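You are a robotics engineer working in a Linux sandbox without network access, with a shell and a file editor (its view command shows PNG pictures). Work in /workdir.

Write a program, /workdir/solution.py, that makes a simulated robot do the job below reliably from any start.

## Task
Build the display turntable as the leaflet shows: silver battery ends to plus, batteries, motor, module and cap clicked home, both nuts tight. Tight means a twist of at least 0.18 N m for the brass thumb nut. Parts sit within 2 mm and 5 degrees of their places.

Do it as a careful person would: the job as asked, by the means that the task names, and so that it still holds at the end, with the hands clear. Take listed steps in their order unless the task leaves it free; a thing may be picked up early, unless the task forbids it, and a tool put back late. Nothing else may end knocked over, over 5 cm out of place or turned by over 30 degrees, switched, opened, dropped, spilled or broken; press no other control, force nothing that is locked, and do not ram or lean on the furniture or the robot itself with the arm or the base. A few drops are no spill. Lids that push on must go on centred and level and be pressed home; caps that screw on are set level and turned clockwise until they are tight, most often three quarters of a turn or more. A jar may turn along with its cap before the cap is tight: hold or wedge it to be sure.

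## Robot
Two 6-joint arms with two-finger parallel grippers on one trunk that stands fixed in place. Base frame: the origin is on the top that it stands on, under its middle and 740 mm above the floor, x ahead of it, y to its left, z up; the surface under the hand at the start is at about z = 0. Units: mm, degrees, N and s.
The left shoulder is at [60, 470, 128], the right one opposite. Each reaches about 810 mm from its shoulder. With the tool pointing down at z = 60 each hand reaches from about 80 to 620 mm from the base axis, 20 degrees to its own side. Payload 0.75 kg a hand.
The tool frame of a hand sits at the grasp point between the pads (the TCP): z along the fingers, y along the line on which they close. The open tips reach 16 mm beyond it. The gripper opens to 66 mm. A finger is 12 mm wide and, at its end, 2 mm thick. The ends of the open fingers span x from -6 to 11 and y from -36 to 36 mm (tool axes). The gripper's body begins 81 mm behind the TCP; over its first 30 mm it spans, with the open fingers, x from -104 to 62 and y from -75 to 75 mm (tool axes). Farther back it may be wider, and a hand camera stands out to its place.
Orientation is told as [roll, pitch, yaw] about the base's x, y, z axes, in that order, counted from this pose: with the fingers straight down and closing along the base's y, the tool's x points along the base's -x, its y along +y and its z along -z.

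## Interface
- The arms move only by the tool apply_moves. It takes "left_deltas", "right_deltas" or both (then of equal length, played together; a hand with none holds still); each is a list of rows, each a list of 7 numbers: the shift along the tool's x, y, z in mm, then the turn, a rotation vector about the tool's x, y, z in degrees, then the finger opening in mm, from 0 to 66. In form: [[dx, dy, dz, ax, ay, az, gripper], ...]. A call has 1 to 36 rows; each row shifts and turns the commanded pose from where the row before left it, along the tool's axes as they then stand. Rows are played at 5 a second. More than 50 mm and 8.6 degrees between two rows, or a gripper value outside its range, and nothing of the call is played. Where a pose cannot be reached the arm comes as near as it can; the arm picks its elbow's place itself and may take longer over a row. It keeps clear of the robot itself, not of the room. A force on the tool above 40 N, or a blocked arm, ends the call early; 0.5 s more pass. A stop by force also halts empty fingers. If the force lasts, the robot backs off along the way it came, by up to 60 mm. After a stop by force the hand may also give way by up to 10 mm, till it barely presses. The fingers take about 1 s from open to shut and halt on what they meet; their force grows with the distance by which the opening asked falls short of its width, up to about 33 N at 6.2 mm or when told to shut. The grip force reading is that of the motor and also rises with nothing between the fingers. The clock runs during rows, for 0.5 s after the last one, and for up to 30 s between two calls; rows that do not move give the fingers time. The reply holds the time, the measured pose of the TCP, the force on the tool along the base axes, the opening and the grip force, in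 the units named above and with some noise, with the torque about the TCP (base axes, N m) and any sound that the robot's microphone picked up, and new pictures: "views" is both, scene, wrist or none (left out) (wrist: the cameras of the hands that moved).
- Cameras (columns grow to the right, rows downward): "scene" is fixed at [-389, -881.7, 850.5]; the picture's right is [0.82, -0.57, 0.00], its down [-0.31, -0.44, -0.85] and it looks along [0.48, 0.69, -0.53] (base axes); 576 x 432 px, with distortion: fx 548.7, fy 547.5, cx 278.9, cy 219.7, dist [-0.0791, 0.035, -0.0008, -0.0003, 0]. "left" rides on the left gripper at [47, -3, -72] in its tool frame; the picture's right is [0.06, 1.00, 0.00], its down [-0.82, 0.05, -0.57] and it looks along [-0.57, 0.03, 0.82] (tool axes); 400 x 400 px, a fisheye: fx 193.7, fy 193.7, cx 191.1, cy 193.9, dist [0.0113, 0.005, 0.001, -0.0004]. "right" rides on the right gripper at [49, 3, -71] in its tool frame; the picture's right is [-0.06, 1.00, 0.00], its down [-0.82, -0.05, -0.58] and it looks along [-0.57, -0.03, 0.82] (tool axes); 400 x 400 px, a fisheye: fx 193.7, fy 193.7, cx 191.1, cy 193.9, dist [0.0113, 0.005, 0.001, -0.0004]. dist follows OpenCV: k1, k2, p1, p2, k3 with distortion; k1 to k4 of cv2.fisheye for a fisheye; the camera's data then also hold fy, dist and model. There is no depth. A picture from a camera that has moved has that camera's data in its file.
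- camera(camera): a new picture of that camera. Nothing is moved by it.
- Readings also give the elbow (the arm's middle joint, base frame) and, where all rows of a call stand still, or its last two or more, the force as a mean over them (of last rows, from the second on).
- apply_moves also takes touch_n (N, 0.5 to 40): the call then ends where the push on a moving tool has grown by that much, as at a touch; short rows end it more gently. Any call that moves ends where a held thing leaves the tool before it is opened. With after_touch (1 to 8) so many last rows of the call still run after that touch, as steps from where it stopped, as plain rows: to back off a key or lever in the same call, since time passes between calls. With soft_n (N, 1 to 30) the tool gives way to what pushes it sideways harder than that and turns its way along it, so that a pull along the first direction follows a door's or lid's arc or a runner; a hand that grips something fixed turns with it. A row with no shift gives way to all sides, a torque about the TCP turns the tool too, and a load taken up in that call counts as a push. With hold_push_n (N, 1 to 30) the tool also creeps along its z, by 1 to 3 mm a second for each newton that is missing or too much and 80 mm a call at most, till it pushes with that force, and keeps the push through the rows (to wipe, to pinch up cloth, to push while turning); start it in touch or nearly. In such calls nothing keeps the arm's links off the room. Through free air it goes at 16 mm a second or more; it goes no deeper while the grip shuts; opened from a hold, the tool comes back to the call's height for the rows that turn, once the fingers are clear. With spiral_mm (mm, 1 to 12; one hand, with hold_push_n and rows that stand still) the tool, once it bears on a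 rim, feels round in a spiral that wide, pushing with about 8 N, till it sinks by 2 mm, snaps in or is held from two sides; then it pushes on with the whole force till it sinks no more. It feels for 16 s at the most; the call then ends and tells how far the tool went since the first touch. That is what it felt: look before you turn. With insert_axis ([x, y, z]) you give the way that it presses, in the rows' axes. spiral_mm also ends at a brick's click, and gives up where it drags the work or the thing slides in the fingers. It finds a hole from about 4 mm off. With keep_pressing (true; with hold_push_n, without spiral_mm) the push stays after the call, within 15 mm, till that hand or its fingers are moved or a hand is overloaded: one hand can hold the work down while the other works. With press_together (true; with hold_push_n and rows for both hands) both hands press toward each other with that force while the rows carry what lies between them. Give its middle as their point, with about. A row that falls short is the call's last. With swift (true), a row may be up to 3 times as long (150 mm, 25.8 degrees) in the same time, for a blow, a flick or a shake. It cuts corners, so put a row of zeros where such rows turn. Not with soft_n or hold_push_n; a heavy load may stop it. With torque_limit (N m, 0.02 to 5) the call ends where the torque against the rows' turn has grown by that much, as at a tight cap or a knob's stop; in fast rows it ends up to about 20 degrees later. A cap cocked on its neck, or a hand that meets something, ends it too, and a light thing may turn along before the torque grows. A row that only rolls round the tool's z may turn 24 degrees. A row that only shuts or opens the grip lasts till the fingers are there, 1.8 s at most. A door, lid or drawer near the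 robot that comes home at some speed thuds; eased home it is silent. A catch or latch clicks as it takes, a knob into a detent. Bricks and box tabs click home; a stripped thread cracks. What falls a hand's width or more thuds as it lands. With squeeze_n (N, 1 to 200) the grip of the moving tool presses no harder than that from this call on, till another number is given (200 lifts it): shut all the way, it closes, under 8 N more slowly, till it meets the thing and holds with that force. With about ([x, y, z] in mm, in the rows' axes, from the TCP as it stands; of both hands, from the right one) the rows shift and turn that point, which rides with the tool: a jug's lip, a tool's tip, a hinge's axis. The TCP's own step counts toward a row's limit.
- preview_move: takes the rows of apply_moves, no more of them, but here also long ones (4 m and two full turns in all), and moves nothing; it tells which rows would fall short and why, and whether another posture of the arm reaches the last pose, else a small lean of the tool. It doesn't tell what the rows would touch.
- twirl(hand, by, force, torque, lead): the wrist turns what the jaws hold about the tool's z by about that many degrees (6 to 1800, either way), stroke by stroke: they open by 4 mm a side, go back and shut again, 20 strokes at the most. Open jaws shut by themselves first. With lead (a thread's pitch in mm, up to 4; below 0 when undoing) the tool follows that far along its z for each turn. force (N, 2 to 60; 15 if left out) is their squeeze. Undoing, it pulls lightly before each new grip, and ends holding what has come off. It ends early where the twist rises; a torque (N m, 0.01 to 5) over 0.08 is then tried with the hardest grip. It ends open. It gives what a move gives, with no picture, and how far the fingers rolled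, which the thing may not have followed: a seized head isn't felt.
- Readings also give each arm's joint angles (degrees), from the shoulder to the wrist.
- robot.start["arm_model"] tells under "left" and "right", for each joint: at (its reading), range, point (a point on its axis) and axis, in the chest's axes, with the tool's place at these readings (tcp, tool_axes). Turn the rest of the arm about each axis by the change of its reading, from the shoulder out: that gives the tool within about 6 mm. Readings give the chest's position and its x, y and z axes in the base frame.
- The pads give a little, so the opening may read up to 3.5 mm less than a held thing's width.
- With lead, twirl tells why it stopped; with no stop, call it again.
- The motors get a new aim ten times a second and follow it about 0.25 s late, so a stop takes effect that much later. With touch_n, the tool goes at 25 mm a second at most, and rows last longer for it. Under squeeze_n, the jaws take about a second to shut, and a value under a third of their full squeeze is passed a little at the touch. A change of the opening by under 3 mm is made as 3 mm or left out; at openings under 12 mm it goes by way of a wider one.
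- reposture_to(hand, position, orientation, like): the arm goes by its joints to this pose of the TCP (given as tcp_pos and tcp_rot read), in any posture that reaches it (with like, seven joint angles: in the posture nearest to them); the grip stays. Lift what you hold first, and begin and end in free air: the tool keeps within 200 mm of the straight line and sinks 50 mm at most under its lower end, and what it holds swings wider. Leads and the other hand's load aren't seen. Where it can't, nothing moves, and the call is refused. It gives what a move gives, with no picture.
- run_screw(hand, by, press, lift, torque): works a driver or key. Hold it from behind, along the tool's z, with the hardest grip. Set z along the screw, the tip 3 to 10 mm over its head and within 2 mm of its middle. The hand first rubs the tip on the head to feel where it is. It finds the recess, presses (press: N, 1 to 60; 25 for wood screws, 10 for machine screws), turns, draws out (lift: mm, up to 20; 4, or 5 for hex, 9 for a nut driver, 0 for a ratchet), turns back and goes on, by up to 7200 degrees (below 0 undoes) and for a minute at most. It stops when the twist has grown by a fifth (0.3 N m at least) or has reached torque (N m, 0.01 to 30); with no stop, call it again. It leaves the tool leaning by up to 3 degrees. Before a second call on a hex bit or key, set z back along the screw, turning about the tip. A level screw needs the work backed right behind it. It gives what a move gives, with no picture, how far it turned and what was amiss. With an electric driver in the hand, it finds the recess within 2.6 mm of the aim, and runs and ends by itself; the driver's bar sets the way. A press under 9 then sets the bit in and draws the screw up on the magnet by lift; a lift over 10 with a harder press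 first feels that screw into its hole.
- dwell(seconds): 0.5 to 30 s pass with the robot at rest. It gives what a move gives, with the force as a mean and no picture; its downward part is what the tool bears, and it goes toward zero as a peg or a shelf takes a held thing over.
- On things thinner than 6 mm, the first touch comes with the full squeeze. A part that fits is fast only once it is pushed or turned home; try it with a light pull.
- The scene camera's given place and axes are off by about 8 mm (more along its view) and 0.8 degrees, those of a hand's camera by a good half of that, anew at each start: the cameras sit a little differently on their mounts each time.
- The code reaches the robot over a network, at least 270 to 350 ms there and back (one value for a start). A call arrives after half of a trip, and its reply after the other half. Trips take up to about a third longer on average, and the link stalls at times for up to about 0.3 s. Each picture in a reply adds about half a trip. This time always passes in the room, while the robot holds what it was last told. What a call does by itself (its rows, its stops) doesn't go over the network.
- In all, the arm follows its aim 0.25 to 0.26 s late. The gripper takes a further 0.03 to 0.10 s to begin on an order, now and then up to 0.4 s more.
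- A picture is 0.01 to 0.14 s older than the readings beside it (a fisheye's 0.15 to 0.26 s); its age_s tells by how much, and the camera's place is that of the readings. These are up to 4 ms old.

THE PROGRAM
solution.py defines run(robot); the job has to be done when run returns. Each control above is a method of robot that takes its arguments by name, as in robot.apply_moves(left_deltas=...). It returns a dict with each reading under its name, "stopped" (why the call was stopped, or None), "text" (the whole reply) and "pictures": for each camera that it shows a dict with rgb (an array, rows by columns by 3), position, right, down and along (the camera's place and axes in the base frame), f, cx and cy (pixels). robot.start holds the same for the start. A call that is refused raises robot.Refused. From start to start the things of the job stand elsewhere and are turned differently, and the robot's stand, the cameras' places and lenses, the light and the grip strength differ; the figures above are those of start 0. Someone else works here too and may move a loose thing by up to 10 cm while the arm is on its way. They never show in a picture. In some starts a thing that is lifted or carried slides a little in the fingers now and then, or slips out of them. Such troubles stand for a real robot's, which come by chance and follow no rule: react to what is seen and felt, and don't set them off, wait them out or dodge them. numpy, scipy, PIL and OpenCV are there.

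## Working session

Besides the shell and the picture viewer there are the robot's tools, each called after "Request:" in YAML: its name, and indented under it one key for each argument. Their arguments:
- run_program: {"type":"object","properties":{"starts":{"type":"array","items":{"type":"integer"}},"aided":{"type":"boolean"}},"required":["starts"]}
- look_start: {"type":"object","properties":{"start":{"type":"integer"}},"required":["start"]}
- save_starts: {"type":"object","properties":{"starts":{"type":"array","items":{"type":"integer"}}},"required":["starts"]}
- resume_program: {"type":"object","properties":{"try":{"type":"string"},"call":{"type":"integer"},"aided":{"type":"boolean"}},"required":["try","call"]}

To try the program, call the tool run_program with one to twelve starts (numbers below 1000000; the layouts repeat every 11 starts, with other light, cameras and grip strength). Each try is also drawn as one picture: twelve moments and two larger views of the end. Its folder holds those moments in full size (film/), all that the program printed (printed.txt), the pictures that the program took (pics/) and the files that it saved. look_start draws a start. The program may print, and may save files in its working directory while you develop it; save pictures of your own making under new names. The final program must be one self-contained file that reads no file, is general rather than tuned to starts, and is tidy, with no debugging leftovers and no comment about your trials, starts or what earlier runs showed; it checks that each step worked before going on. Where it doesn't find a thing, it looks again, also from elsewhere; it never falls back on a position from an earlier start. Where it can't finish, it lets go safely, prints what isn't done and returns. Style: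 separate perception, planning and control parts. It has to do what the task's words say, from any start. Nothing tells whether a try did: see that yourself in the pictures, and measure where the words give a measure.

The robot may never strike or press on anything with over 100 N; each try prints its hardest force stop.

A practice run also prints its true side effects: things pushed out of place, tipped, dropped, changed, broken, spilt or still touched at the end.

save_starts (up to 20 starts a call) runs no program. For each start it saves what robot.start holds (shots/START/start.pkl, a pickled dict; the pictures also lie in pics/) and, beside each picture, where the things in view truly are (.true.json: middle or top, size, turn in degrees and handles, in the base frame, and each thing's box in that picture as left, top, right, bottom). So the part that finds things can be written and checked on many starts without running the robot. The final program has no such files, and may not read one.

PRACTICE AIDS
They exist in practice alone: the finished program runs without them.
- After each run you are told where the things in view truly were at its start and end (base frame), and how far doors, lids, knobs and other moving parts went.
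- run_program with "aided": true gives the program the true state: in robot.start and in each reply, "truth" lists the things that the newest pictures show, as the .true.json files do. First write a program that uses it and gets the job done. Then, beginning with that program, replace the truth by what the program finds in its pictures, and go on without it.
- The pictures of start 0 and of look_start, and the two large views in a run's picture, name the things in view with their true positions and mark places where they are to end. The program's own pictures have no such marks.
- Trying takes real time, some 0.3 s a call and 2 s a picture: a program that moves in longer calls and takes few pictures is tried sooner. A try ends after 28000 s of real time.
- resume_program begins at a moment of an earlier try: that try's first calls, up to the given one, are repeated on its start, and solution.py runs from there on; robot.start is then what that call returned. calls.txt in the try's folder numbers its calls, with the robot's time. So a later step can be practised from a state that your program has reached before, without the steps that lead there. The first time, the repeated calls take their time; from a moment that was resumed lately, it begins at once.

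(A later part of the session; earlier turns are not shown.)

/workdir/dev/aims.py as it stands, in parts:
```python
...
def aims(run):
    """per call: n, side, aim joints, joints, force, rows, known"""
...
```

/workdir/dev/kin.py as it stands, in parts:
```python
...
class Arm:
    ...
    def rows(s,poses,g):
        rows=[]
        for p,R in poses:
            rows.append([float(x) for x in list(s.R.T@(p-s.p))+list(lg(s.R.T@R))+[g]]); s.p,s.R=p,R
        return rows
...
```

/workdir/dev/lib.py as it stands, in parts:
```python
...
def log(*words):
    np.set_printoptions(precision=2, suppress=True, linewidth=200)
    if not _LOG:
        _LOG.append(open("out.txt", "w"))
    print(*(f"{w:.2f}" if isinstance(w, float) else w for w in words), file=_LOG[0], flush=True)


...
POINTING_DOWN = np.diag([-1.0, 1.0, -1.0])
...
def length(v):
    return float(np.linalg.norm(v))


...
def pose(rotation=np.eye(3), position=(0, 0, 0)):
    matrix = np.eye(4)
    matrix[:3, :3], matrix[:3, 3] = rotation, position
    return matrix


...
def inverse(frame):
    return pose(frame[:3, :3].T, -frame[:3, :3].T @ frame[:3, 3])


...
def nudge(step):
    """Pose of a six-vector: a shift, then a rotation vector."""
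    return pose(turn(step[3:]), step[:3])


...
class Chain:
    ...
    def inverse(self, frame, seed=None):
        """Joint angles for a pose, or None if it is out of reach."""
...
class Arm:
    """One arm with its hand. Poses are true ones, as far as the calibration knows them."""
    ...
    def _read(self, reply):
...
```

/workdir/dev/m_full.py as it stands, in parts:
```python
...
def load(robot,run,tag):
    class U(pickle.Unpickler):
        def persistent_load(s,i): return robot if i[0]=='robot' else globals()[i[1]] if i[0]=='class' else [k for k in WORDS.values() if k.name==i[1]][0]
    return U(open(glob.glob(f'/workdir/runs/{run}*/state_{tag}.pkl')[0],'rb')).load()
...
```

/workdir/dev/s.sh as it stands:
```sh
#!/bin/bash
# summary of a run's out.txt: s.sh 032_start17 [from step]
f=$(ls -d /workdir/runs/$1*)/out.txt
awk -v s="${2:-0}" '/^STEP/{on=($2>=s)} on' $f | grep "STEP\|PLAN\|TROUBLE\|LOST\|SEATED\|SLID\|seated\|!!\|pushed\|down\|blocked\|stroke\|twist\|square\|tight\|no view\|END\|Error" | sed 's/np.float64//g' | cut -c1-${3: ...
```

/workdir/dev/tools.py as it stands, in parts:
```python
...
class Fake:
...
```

```bash
cd /workdir/dev && cat > t55.py <<'EOF'
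from aims import *
for run in ['032_start14','032_start17','032_start13','032_start15','030_start12','032_start11']:
    L=aims(run)
    for side in('left','right'):
        E=[e for e in L if e['side']==side]; rows=[]
        for p,e in zip(E,E[1:]):
            if e['aim'] is None or p['aim'] is None or abs(e['F'][2])>6: continue
            rows.append(np.r_[e['q']-p['q'],e['aim']-e['q'],e['aim']-p['aim'],length(e['tcp'][:2]-(60,470 if side=='left' else -470)),e['rows']])
        A=np.array(rows); s=''
        for k in range(6):
            for sg in(1,-1):
                m=(sg*A[:,k]>0.25)&(sg*A[:,12+k]>0)&(A[:,19]<=3)
                s+=f"{np.median(A[m,6+k]):5.2f}/{np.std(A[m,6+k]):.2f} " if m.sum()>4 else '   --      '
            s+='| '
        print(run[4:],side[0],s)
EOF
python3 t55.py
```

```text
start14 l  0.31/0.04 -0.30/0.10 | -0.37/0.43 -2.54/0.38 | -0.16/0.41 -0.59/0.63 |  0.04/0.19  0.22/0.13 | -0.31/0.38 -0.03/0.32 | -0.03/0.27 -0.47/0.34 | 
start14 r  0.16/0.09 -0.07/0.09 | -0.45/0.32 -1.84/0.41 | -0.54/0.36 -1.12/0.22 | -0.21/0.11  0.01/0.20 |  0.40/0.42  0.28/0.35 |  0.31/0.31  0.08/0.16 | 
start17 l  0.23/0.12 -0.27/0.16 | -0.36/0.30 -2.33/0.44 | -0.45/0.47 -1.03/0.35 | -0.08/0.17 -0.11/0.26 | -0.24/0.39 -0.12/0.37 |  0.14/0.25 -0.08/0.28 | 
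start17 r  0.13/0.17 -0.25/0.15 | -0.35/0.20 -1.61/0.12 | -0.10/0.20 -0.72/0.39 | -0.20/0.14 -0.03/0.25 | -0.19/0.32 -0.05/0.21 |  0.20/0.37 -0.11/0.18 | 
start13 l    --         --      | -0.12/0.27    --      | -0.13/0.38    --      | -0.06/0.16  0.02/0.13 |    --      -0.09/0.27 |  0.25/0.24 -0.01/0.25 | 
start13 r  0.32/0.13 -0.06/0.09 | -0.51/0.31 -1.79/0.29 | -0.94/0.50 -1.67/0.58 |  0.76/0.23  0.62/0.25 |  0.60/0.35  0.51/0.31 |  0.02/0.25 -0.36/0.30 | 
start15 l  0.11/0.10 -0.58/0.21 | -0.70/0.22 -1.95/0.43 | -1.08/0.43 -1.80/0.50 | -0.18/0.16 -0.14/0.20 |  1.33/0.48  1.08/0.39 | -0.01/0.22 -0.54/0.35 | 
start15 r    --         --      | -0.40/0.20    --      | -0.06/0.39    --      | -0.10/0.04  0.07/0.14 |    --       0.00/0.25 |  0.15/0.20    --      | 
start12 l  0.23/0.13    --      |  0.11/0.32    --      | -0.29/0.22    --      | -0.16/0.26  0.18/0.09 |    --      -0.06/0.34 |  0.14/0.18 -0.21/0.28 | 
start12 r    --         --      |    --         --      |    --         --      |    --         --      |    --         --      |    --         --      | 
start11 l    --         --      | -0.35/0.14    --      |  0.06/0.08    --      |    --         --      |    --       0.12/0.20 |    --         --      | 
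start11 r    --         --      |    --         --      |    --         --      |    --         --      |    --         --      |    --         --      | 
```

```bash
cd /workdir/dev && cat > t56.py <<'EOF'
from aims import *
for run,side in [('032_start15','left'),('032_start13','right'),('032_start14','left'),('032_start14','right')]:
    E=[e for e in aims(run) if e['side']==side]; print(run,side)
    ch=[E[i:i+60] for i in range(0,len(E),60)]
    for c in ch[:14]:
        A=np.array([np.r_[e['aim']-e['q'],e['q']] for e in c if e['aim'] is not None and abs(e['F'][2])<6])
        if len(A): print(' ',c[0]['n'],np.median(A[:,:6],0),np.median(A[:,6:],0).round(),sum(e['aim'] is None for e in c))
EOF
python3 t56.py; cd ..; dev/s.sh 032_start15 | grep "STEP\|!!\|TROU" | cut -c1-170 | head -24
```

```text
032_start15 left
  1 [-0.14 -0.61 -0.12  0.05  0.1   0.03] [ 53.  22.  87.   2.  76. -15.] 0
  85 [-0.32 -0.55 -0.4   0.02  0.45 -0.29] [ 57.   3. 126.   3.  65.  21.] 0
  162 [-0.24 -0.88 -0.4   0.01  0.38 -0.4 ] [ 50.  33.  75.   4.  72. -40.] 0
  222 [-0.25 -0.89 -0.49 -0.01  0.62 -0.36] [ 60.  27.  84.   6.  69. -60.] 0
  290 [-0.3  -0.91 -0.58  0.03  0.54 -0.38] [ 60.  27.  83.   7.  69. -60.] 0
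  350 [-0.31 -0.89 -0.81 -0.04  0.77 -0.43] [ 57.  26.  84.   3.  70. -23.] 0
  592 [-0.29 -0.79 -1.19 -0.09  0.87 -0.37] [57. 26. 71.  3. 82. 12.] 0
  652 [-0.26 -0.76 -1.3  -0.12  0.85 -0.4 ] [57. 26. 73.  3. 80. 12.] 0
  712 [-0.25 -0.71 -1.23 -0.1   1.11 -0.28] [56. 25. 76.  4. 76. 12.] 0
  772 [-0.33 -0.73 -1.38 -0.1   1.09 -0.41] [57. 26. 71.  3. 82. 12.] 0
  832 [-0.26 -0.75 -1.15 -0.15  0.98 -0.29] [57. 26. 73.  3. 80. 12.] 0
  892 [-0.44 -0.84 -0.86 -0.17  1.04 -0.51] [ 58.   9. 100.   3.  70.  -1.] 0
  952 [-0.41 -0.71 -1.07 -0.17  1.3  -0.46] [ 58.   9. 100.   4.  70.  -2.] 0
  1012 [-0.38 -1.06 -0.89 -0.07  1.1  -0.51] [75. 36. 71.  4. 70. -1.] 0
032_start13 right
  2 [ 0.17 -0.7  -0.34  0.13  0.17  0.12] [59. 33. 65. -3. 78.  1.] 0
  332 [ 0.29 -0.79 -0.14  0.19  0.09  0.05] [59. 37. 62. -3. 81.  1.] 0
  392 [ 0.25 -0.86 -0.17  0.19  0.1  -0.24] [60. 40. 58. -3. 85.  1.] 0
  452 [ 0.15 -0.85  0.02  0.24  0.03 -0.26] [60. 35. 66. -3. 76.  1.] 0
  512 [ 0.23 -0.92 -0.17  0.27  0.07 -0.36] [59. 36. 64. -3. 79.  1.] 0
  572 [ 0.16 -0.87 -0.34  0.29  0.2  -0.27] [59. 38. 61. -3. 82.  1.] 0
  632 [ 0.17 -0.75 -0.45  0.33  0.26 -0.19] [75. 29. 88. -3. 69.  2.] 0
  692 [ 0.3  -0.7  -0.55  0.32  0.33 -0.05] [59. 36. 64. -3. 78.  1.] 0
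  752 [ 0.26 -0.6  -0.6   0.35  0.41 -0.2 ] [59. 36. 64. -3. 78.  1.] 0
  812 [ 0.33 -0.66 -0.65  0.39  0.43 -0.34] [59. 36. 64. -3. 77.  1.] 0
  872 [ 0.28 -0.55 -0.73  0.44  0.32 -0.29] [59. 36. 64. -3. 78.  1.] 0
  932 [ 0.33 -0.59 -0.65  0.4   0.33 -0.38] [59. 35. 65. -3. 76.  1.] 0
  992 [ 0.32 -0.38 -1.29  0.47  0.51 -0.41] [59. 36. 64. -3. 78.  1.] 0
  1052 [ 0.31 -0.51 -0.89  0.4   0.32 -0.35] [59. 36. 63. -3. 78.  1.] 0
032_start14 left
  1 [-0.27 -0.73 -0.05  0.06 -0.02 -0.22] [60. 32. 61. -1. 86.  3.] 0
  102 [-0.22 -0.47 -0.23  0.03  0.02 -0.3 ] [47. 30. 83. -1. 66.  6.] 0
  236 [ 0.   -0.52 -0.25  0.09 -0.01 -0.39] [63. 34. 65. -1. 73. 10.] 0
  650 [ 0.19 -2.16  0.29  0.14 -0.42 -0.05] [64. 43. 45. -3. 87. 22.] 0
  710 [ 0.24 -2.28  0.25  0.16 -0.36 -0.29] [64. 43. 44. -2. 88. 22.] 0
  770 [ 0.04 -1.37 -0.04  0.07 -0.23 -0.31] [65. 36. 57. -5. 76. 24.] 0
  830 [-0.03 -0.96 -0.38  0.12 -0.09 -0.44] [64. 37. 58. -3. 73. 22.] 0
  890 [-0.03 -2.26 -0.13  0.11 -0.07 -0.33] [64. 42. 46. -3. 86. 22.] 0
  950 [-0.24 -2.27 -0.27  0.08  0.05 -0.36] [65. 42. 46. -3. 86. 22.] 0
  1010 [-0.18 -1.98 -0.27  0.09  0.03 -0.31] [64. 41. 48. -3. 83. 22.] 0
  1070 [ 0.11 -2.06 -0.41  0.24  0.   -0.37] [64. 43. 48. -3. 84. 22.] 0
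  1130 [ 0.05 -2.39 -0.17  0.16 -0.11 -0.35] [64. 43. 44. -3. 87. 22.] 0
  1190 [-0.2  -1.7  -0.07  0.13  0.09 -0.38] [64. 42. 52. -2. 80. 22.] 0
  1250 [-0.05 -1.36  0.22  0.14  0.06 -0.46] [66. 26. 79. -1. 76.  9.] 0
032_start14 right
  2 [-0.02 -0.59 -0.68 -0.01  0.23  0.05] [56. 41. 60.  3. 76. -2.] 0
  286 [ 0.12 -0.3  -0.4  -0.06  0.16  0.31] [60. 19. 91.  2. 64. -1.] 0
  394 [-0.   -0.49 -0.51 -0.08  0.29  0.29] [56. 21. 87.  3. 69. -5.] 0
  454 [ 0.22 -0.44 -0.52 -0.01  0.4   0.27] [56. 21. 89.  3. 67. -5.] 0
  521 [ 0.16 -0.45 -0.77 -0.03  0.46  0.16] [56. 26. 79.  3. 70. -6.] 0
  581 [ 0.28 -0.5  -0.8  -0.1   0.46  0.36] [59. 24. 79.  3. 66. -3.] 0
  1364 [ 0.37 -1.44 -0.43 -0.18  0.47  0.3 ] [49. 36. 58.  4. 82.  2.] 0
  1424 [ 0.05 -1.32 -0.56 -0.16  0.43  0.13] [  48.   24.   82.    3.   71. -153.] 3
  1484 [-0.   -0.69 -0.41  0.03 -0.06  0.04] [54. 25. 78.  2. 63. -8.] 0
  1544 [ 0.22 -0.36 -0.17 -0.04 -0.26  0.32] [59. 27. 71.  2. 77.  8.] 0
  1680 [ 0.13 -0.89 -0.5   0.02 -0.04  0.3 ] [60. 28. 68.  2. 82. -3.] 0
STEP 0 battery call 45 sim 167.20 wall 98.02 cpu 22.57
STEP 1 battery call 87 sim 260.20 wall 149.63 cpu 27.01
STEP 2 module call 126 sim 338.90 wall 198.89 cpu 29.84
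TROUBLE the module is not where it was seen
STEP 3 motor call 235 sim 517.60 wall 325.28 cpu 36.92
STEP 4 white gear call 375 sim 730.40 wall 495.77 cpu 42.71
STEP 5 yellow gear call 422 sim 816.70 wall 544.31 cpu 44.69
STEP 6 blue gear call 479 sim 913.30 wall 599.29 cpu 47.09
STEP 7 red gear call 518 sim 984.20 wall 640.12 cpu 48.20
STEP 8 top plate call 557 sim 1056.70 wall 685.47 cpu 49.40
TROUBLE the top plate does not go into its place
STEP 9 nut call 901 sim 1579.60 wall 1044.49 cpu 58.60
TROUBLE the nut does not go into its place
TROUBLE the nut does not go into its place
TROUBLE the nut is not to be seen on its stud
TROUBLE the nut is not to be seen on its stud
TROUBLE the nut is not to be seen on its stud
```

```bash
cd /workdir/dev && cat > t57.py <<'EOF'
from dbg import *
def trial(run,side,rules):
    d=glob.glob(f'/workdir/runs/{run}*')[0]; E=[]
    with open(d+'/log.pkl','rb') as f:
        while True:
            try: e=pickle.load(f)
            except Exception: break
            if e['n']==0: a=Arm(Fake(e['reply']),side); continue
            e['reply'].pop('pictures',0); E.append(e)
    for name,rule in rules.items():
        cmd=None; out=[]
        for e in E:
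            A=e['args']; r=e['reply']
            if e['name']=='reposture_to' and A['hand']==side: cmd=pose(Rotation.from_euler('xyz',A['orientation'],degrees=True).as_matrix()@POINTING_DOWN,A['position'])
            elif e['name']=='apply_moves' and side+'_deltas' in A and cmd is not None:
                for row in A[side+'_deltas']: cmd=cmd@rule(np.array(row[:6]))
                if r['stopped']: cmd=None; continue
                if e['n']%3==0:
                    a._read(r); q=a.chain.inverse(cmd,a.joints)
                    if q is not None: out.append(q-a.joints)
        out=np.array(out); n=len(out)//4
        print(run,name,*[np.median(out[i*n:(i+1)*n],0) for i in (0,1,3)])
rules={'exact':nudge,'r.1':lambda v:nudge(v.round(1)),'r.01':lambda v:nudge(v.round(2)),
 'drop':lambda v:nudge(np.r_[v[:3],v[3:]*(length(v[3:])>0.05)]),'drop.1':lambda v:nudge(np.r_[v[:3],v[3:]*(length(v[3:])>0.1)])}
trial('032_start15','left',rules); trial('032_start13','right',rules)
EOF
python3 t57.py
```

```text
032_start15 exact [-0.26 -0.65 -0.35  0.03  0.36 -0.33] [-0.27 -0.75 -1.03 -0.09  0.82 -0.36] [-0.51 -0.68 -1.08 -0.12  1.28 -0.68]
032_start15 r.1 [-0.08 -1.32  0.82 -0.09 -1.87 -0.77] [ 0.2  -1.39  0.48 -1.07 -0.92 -2.09] [-0.27 -1.02  0.31 -2.88 -0.43 -5.93]
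032_start15 r.01 [-0.32 -0.64 -0.38 -0.01  0.39 -0.26] [-0.45 -0.72 -1.06  0.02  0.79 -0.37] [-0.7  -0.75 -0.92  0.07  1.   -0.58]
032_start15 drop [-0.27 -0.65 -0.35  0.12  0.38 -0.53] [-0.4  -0.73 -1.14  0.2   0.88 -1.19] [-1.22 -0.78 -0.94  0.68  1.3  -3.52]
032_start15 drop.1 [-0.19 -0.88 -0.13 -0.18  0.03  0.17] [-0.18 -1.68  0.54 -0.45 -1.03  1.63] [ 1.37 -2.15  1.71 -2.1  -3.07  8.3 ]
032_start13 exact [ 0.21 -0.79 -0.18  0.22  0.09 -0.2 ] [ 0.3  -0.56 -0.64  0.4   0.34 -0.27] [ 0.37 -0.16 -1.29  0.88  0.66 -0.7 ]
032_start13 r.1 [ 0.46 -0.8  -0.09  0.32 -0.18  1.44] [ 0.44 -0.8  -0.48  0.43 -0.07  0.8 ] [ 1.13  0.09 -2.35 -0.88  0.64 -4.11]
032_start13 r.01 [ 0.24 -0.75 -0.22  0.16  0.17 -0.15] [ 0.41 -0.51 -0.68  0.16  0.36  0.09] [ 0.64 -0.12 -1.35  0.17  0.66  0.29]
032_start13 drop [ 0.23 -0.81 -0.14  0.18  0.06 -0.17] [ 0.27 -0.74 -0.4   0.42  0.19 -1.65] [ 0.07 -0.61 -0.59  1.53  0.16 -6.9 ]
032_start13 drop.1 [ 0.2  -1.68  1.48  0.29 -1.69 -1.33] [ 0.12 -2.92  3.7   1.14 -4.76 -4.88] [ -0.4   -5.06   7.83   3.55 -10.7  -12.63]
```

```bash
cd /workdir; ls; wc -l src/*.py
```

```text
build.py
dev
pics
runs
shots
solution.py
src
start0
    21 src/00_head.py
     8 src/05_log.py
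   314 src/10_geometry.py
    79 src/15_chain.py
   150 src/20_kit.py
    93 src/25_workplace.py
   319 src/30_perception.py
   192 src/35_finding.py
   236 src/40_planning.py
   259 src/50_control.py
   183 src/60_crew.py
   364 src/70_builder.py
  2218 total
```

```bash
cd /workdir; cat src/50_control.py
```

```text
# =====================================================================================
# Control
# =====================================================================================

class Arm:
    """One arm with its hand. Poses are true ones, as far as the calibration knows them."""

    STIFFNESS = np.array([43.0, 265.0, 227.0, 10.4, 37.0, 10.4]) * RAD  # N m per degree
    SAG = np.array([0.0, -1.1, -0.45, 0.0, 0.0, 0.0])                   # degrees
    FRICTION = np.array([0.27, 0.62, 0.4, 0.0, 0.0, 0.3])               # degrees

    def __init__(self, robot, side):
        self.robot, self.side = robot, side
        self.chain = Chain(robot.start, side)
        self.joints = np.array(robot.start[side + "_joint angles"], float)[JOINTS]
        self.heard = ""
        self._read(robot.start)
        self.sag = self.SAG.copy()
        self.forget_aim()
        self.load = None               # the kind of part in the hand
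        self.grasp = self.held = None  # its pose there: as it was gripped, and as last seen
        self.opening = float(np.clip(self.width, 0, 66))
        mount = inverse(self.chain.forward(self.joints)) @ camera_pose(robot.start["pictures"][side])
        self.calibration = Calibration(self.chain, mount)

    # ---- state

    @property
    def hand(self):
        return self.calibration.hand(self.joints)

    def _read(self, reply):
        side = self.side
        rotation = Rotation.from_euler("xyz", reply[side + "_tcp_rot"], degrees=True).as_matrix()
        coarse = np.array(reply[side + "_joint angles"], float)[JOINTS]
        tool = self.chain.base @ pose(rotation @ POINTING_DOWN, reply[side + "_tcp_pos"])
        fine = self.chain.inverse(tool, coarse)
        self.joints = coarse if fine is None else fine
        self.width = reply[side + "_gripper_width"]
        self.squeeze = reply[side + "_grasp_force"]
        self.force = np.array(reply.get(side + "_mean force") or reply[side + "_force"], float)
        self.torque = np.array(reply[side + "_torque"], float)
        self.reply = reply

    def height_over(self, goal, point):
        return (carry(self.hand, point) - carry(goal, point))[2]

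    def has_lost_load(self):
        return self.load is not None and self.width < 0.5 * self.load.width

    def picture(self):
        return Picture(self.reply["pictures"][self.side], self.joints, self.width, self.calibration)

    def solve(self, frame, seed=None):
        """The readings at which the hand truly is at that pose, or None if out of reach."""
        joints = self.chain.inverse(frame, None if seed is None else seed + self.calibration.zeros)
        if joints is None:
            return None
        joints = joints - self.calibration.zeros
        low, high = self.chain.limits.T
        return joints if ((joints > low + 3) & (joints < high - 3)).all() else None

    # ---- calls to the robot

    def play(self, aims, opening=None, still=1, look=False, **options):
        """Sends the motors' aim through these joint angles; returns a picture if asked to."""
        self.opening = self.opening if opening is None else float(np.clip(opening, 0, 66))
        rows, reached = [], []
        here, frame = self.aim, self.chain.forward(self.aim)
        for aim in aims:
            step = gap(frame, self.chain.forward(aim))
            count = int(max(length(step[:3]) / 44, length(step[3:]) / 7.8, abs(aim - here).max() / 7.8)) + 1
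            for joints in np.linspace(here, aim, count + 1)[1:]:
                following = self.chain.forward(joints)
                rows.append([*map(float, gap(frame, following)), self.opening])
                reached.append(joints)
                frame = following
            here = np.array(aim)
        rows += [[0.0] * 6 + [self.opening]] * still
        reached += [here] * still
        for first in range(0, len(rows), 36):
            views = "wrist" if look and first + 36 >= len(rows) else "none"
            self.take(self.robot.apply_moves(
                **{self.side + "_deltas": rows[first:first + 36]}, views=views, **options))
            self.aim = reached[:first + 36][-1]
            if self.reply["stopped"] or "short" in self.reply["text"]:
                self.forget_aim()
                raise Stopped(f"the {self.side} arm stopped: {self.reply['stopped'] or 'out of reach'}")
        return self.picture() if look else None

    def meets_own_body(self, frame):
        """Asks the robot whether a pose close to the arm's pedestal is barred."""
        inward = (self.chain.shoulder - frame[:3, 3]) * (X + Y)
        joints = self.solve(moved(frame, 4 * unit(inward))) if length(inward) < 235 else None
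        if joints is None:
            return False
        row = [*map(float, gap(self.chain.forward(self.aim), self.chain.forward(joints))), 66.0]
        return "no clear posture" in self.robot.preview_move(**{self.side + "_deltas": [row]})["text"]

    def roll(self, angle, rate=23.0, still=1, **options):
        """Turns the last joint alone, by at most `rate` degrees a row; clockwise is positive."""
        count = int(abs(angle) / rate) + 1
        rows = [[0.0] * 5 + [angle / count, self.opening]] * count + [[0.0] * 6 + [self.opening]] * still
        self.take(self.robot.apply_moves(**{self.side + "_deltas": rows}, views="none", **options))
        self.aim = self.aim + angle * self.chain.clockwise
        if self.reply["stopped"]:
            self.forget_aim()

    def take(self, reply):
        self._read(reply)
        self.heard += str(reply.get("heard") or "")

    def reposture(self, joints):
        """Goes to these joint angles in a way that leaves the motors' aim exactly known."""
        tool = inverse(self.chain.base) @ self.chain.forward(joints)
        angles = Rotation.from_matrix(tool[:3, :3] @ POINTING_DOWN).as_euler("xyz", degrees=True)
        self.take(self.robot.reposture_to(
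            hand=self.side, position=tool[:3, 3].tolist(), orientation=angles.tolist(),
            like=np.insert(joints, 2, 0.0).tolist()))
        self.aim, self.knows_aim = np.array(joints), True

    def forget_aim(self):
        """After a stop the motors' aim is only known to be about where the arm is."""
        self.aim, self.knows_aim = self.joints + self.sag, False

    def set_opening(self, opening):
        self.play([], opening, still=2)

    def look(self):
        return self.play([], still=2, look=True)

    def _learn_sag(self, motion, wanted):
        """A joint that has just moved freely trails its aim by its friction and its sag."""
        for k in (1, 2):
            if abs(motion[k]) > max(0.15, 0.4 * abs(wanted[k])):
                seen = self.aim[k] - self.joints[k] - np.sign(motion[k]) * self.FRICTION[k]
                self.sag[k] += 0.5 * (np.clip(seen, self.SAG[k] - 1, self.SAG[k] + 1) - self.sag[k])

    # ---- free moves

    def route(self, stops, stride=28.0):
        """Joint angles along a smooth way round the shoulder through these poses, or None."""
        way = [self.joints]
        for stop in stops:
            start, end = way[-1], self.solve(stop)
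            if end is None:
                return None
            ends = [self.calibration.hand(q)[:3, 3] - self.chain.shoulder for q in (start, end)]
            polar = np.array([(length(v[:2]), heading(v) * RAD, v[2]) for v in ends])
            count = int(max(length(ends[1] - ends[0]) / stride, abs(end - start)[3:].max() / 6.5)) + 1
            for even in np.arange(1, count + 1) / count:
                share = even - 0.6 * np.sin(2 * np.pi * even) / (2 * np.pi) * (count > 3)
                radius, bearing, height = polar[0] + share * (polar[1] - polar[0])
                blend = start + share * (end - start)
                position = self.chain.shoulder + (radius * np.cos(bearing), radius * np.sin(bearing), height)
                joints = self.solve(pose(self.calibration.hand(blend)[:3, :3], position), blend)
                way.append(blend if joints is None else joints)
        return way[1:]

    def follow(self, way, opening=None, look=False):
        return self.play([joints + self.sag for joints in way], opening, 3 if look else 1, look)

    def go(self, goal, opening=None, look=False, stride=28.0):
        way = self.route([goal], stride)
        if way is None:
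            raise Trouble(f"the {self.side} arm cannot reach {goal[:3, 3].round()}")
        return self.follow(way, opening, look)

    def rise(self, height, look=False):
        """Lifts the hand straight up, as far as the arm reaches."""
        start, zeros, way = self.hand, self.calibration.zeros, [self.joints]
        for up in np.linspace(0, height, int(height / 8) + 2)[1:]:
            higher = moved(start, up * Z)
            joints = self.chain.inverse(higher, way[-1] + zeros)
            if joints is None or self.chain.stretch(higher) > 0.993:
                break
            way.append(joints - zeros)
        return self.follow([joints - self.FRICTION * np.sign(way[0] - joints) * (abs(way[0] - joints) > 0.1)
                            for joints in way[1:]], look=look)

    # ---- fine moves

    def step(self, motion, look=False):
        """Turns the joints by small angles, against their friction."""
        before = self.joints
        wanted = before + motion + self.sag + np.sign(motion) * self.FRICTION
        aim = np.where((abs(motion) < 0.05) & (self.FRICTION > 0), self.aim, wanted)
        stuck = (self.FRICTION == 0) & (abs(motion) > 0.1) & (abs(motion) < 0.5)
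        kick = aim + stuck * (0.6 * np.sign(motion) - motion)
        picture = self.play([kick, aim], still=2 if look else 1, look=look)
        self._learn_sag(self.joints - before, motion)
        return picture

    def steer(self, goal, point, ahead, by_wrist, look=False):
        """One step toward a pose along its `ahead` vector, bringing a point of the tool into line.

        The wrist's joints move more finely than the arm's, so the last corrections are theirs.
        """
        jacobian, hand = self.chain.jacobian(self.joints + self.calibration.zeros, point)
        axis = unit(ahead) if length(ahead) > 0 else Z
        aside = carry(goal, point) - carry(hand, point)
        aside -= axis * (aside @ axis)
        twist = turn_of(goal[:3, :3] @ hand[:3, :3].T)
        if not by_wrist:
            return self.step(np.linalg.solve(jacobian, np.r_[ahead + aside, twist]), look)
        motion = np.linalg.solve(jacobian, np.r_[ahead, 0, 0, 0])
        flat = np.eye(3) - np.outer(axis, axis)
        wrist = np.vstack([flat @ jacobian[:3, 3:], axis @ jacobian[3:, 3:]])
        motion[3:] += np.linalg.lstsq(wrist, np.r_[aside, twist @ axis], rcond=None)[0]
        return self.step(motion, look)

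    def approach(self, goal, point, distances):
        """Comes down toward a pose by way of these heights over it, unless something is in the way."""
        height = self.height_over(goal, point)
        for k, distance in enumerate(distances):
            before, wanted = height, max(height - distance, 0.3)
            self.steer(goal, point, -wanted * Z, by_wrist=k >= 2)
            height = self.height_over(goal, point)
            if wanted > 4.5 and before - height < 0.15 * wanted:
                log("  blocked", height, wanted, self.force)
                return self.relax()

    def settle(self, goal, point):
        """Two steps of all joints that bring the hand, and above all that point of it, to a pose."""
        for _ in range(2):
            jacobian, hand = self.chain.jacobian(self.joints + self.calibration.zeros, point)
            error = np.r_[carry(goal, point) - carry(hand, point), turn_of(goal[:3, :3] @ hand[:3, :3].T)]
            self.step(np.linalg.solve(jacobian, error))

    def relax(self):
        self.play([self.joints + self.sag])

    def bearing_down(self, force, point):
        """By how much the aim must lead for a point of the tool to push straight down."""
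        jacobian = self.chain.jacobian(self.joints + self.calibration.zeros, point)[0]
        return jacobian[2] * -force / (1000 * RAD * self.STIFFNESS)

    def lower(self, goal, point, limit, enough=0.0, stride=2.0):
        """Lets a point of the tool sink toward its place, pushing only if something is in the way.

        The joints are aimed so that the push is straight down and the hand gives way sideways.
        Returns the height that is left.
        """
        start, joints, slack = self.hand, self.joints, self.aim - self.joints
        push, stalled = 0.0, 0
        top = height = self.height_over(goal, point)
        while height > enough and stalled < 2 and "snap" not in self.heard:
            joints = self.solve(moved(start, (height - stride - top) * Z), joints)
            if joints is None:
                raise Trouble(f"the {self.side} arm cannot lower its hand there")
            self.play([joints + slack + self.bearing_down(push, point)])
            before, height = height, self.height_over(goal, point)
            log('     lower', push, carry(self.hand, point) - carry(goal, point), turn_of(self.hand[:3,:3]@goal[:3,:3].T), self.force, self.heard)
            if before - height > 0.7 * stride:
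                push = stalled = 0
            elif before - height < 0.35 * stride:
                stalled += push >= limit
                push = min(push + max(2.5, limit / 5), limit)
        return height
```

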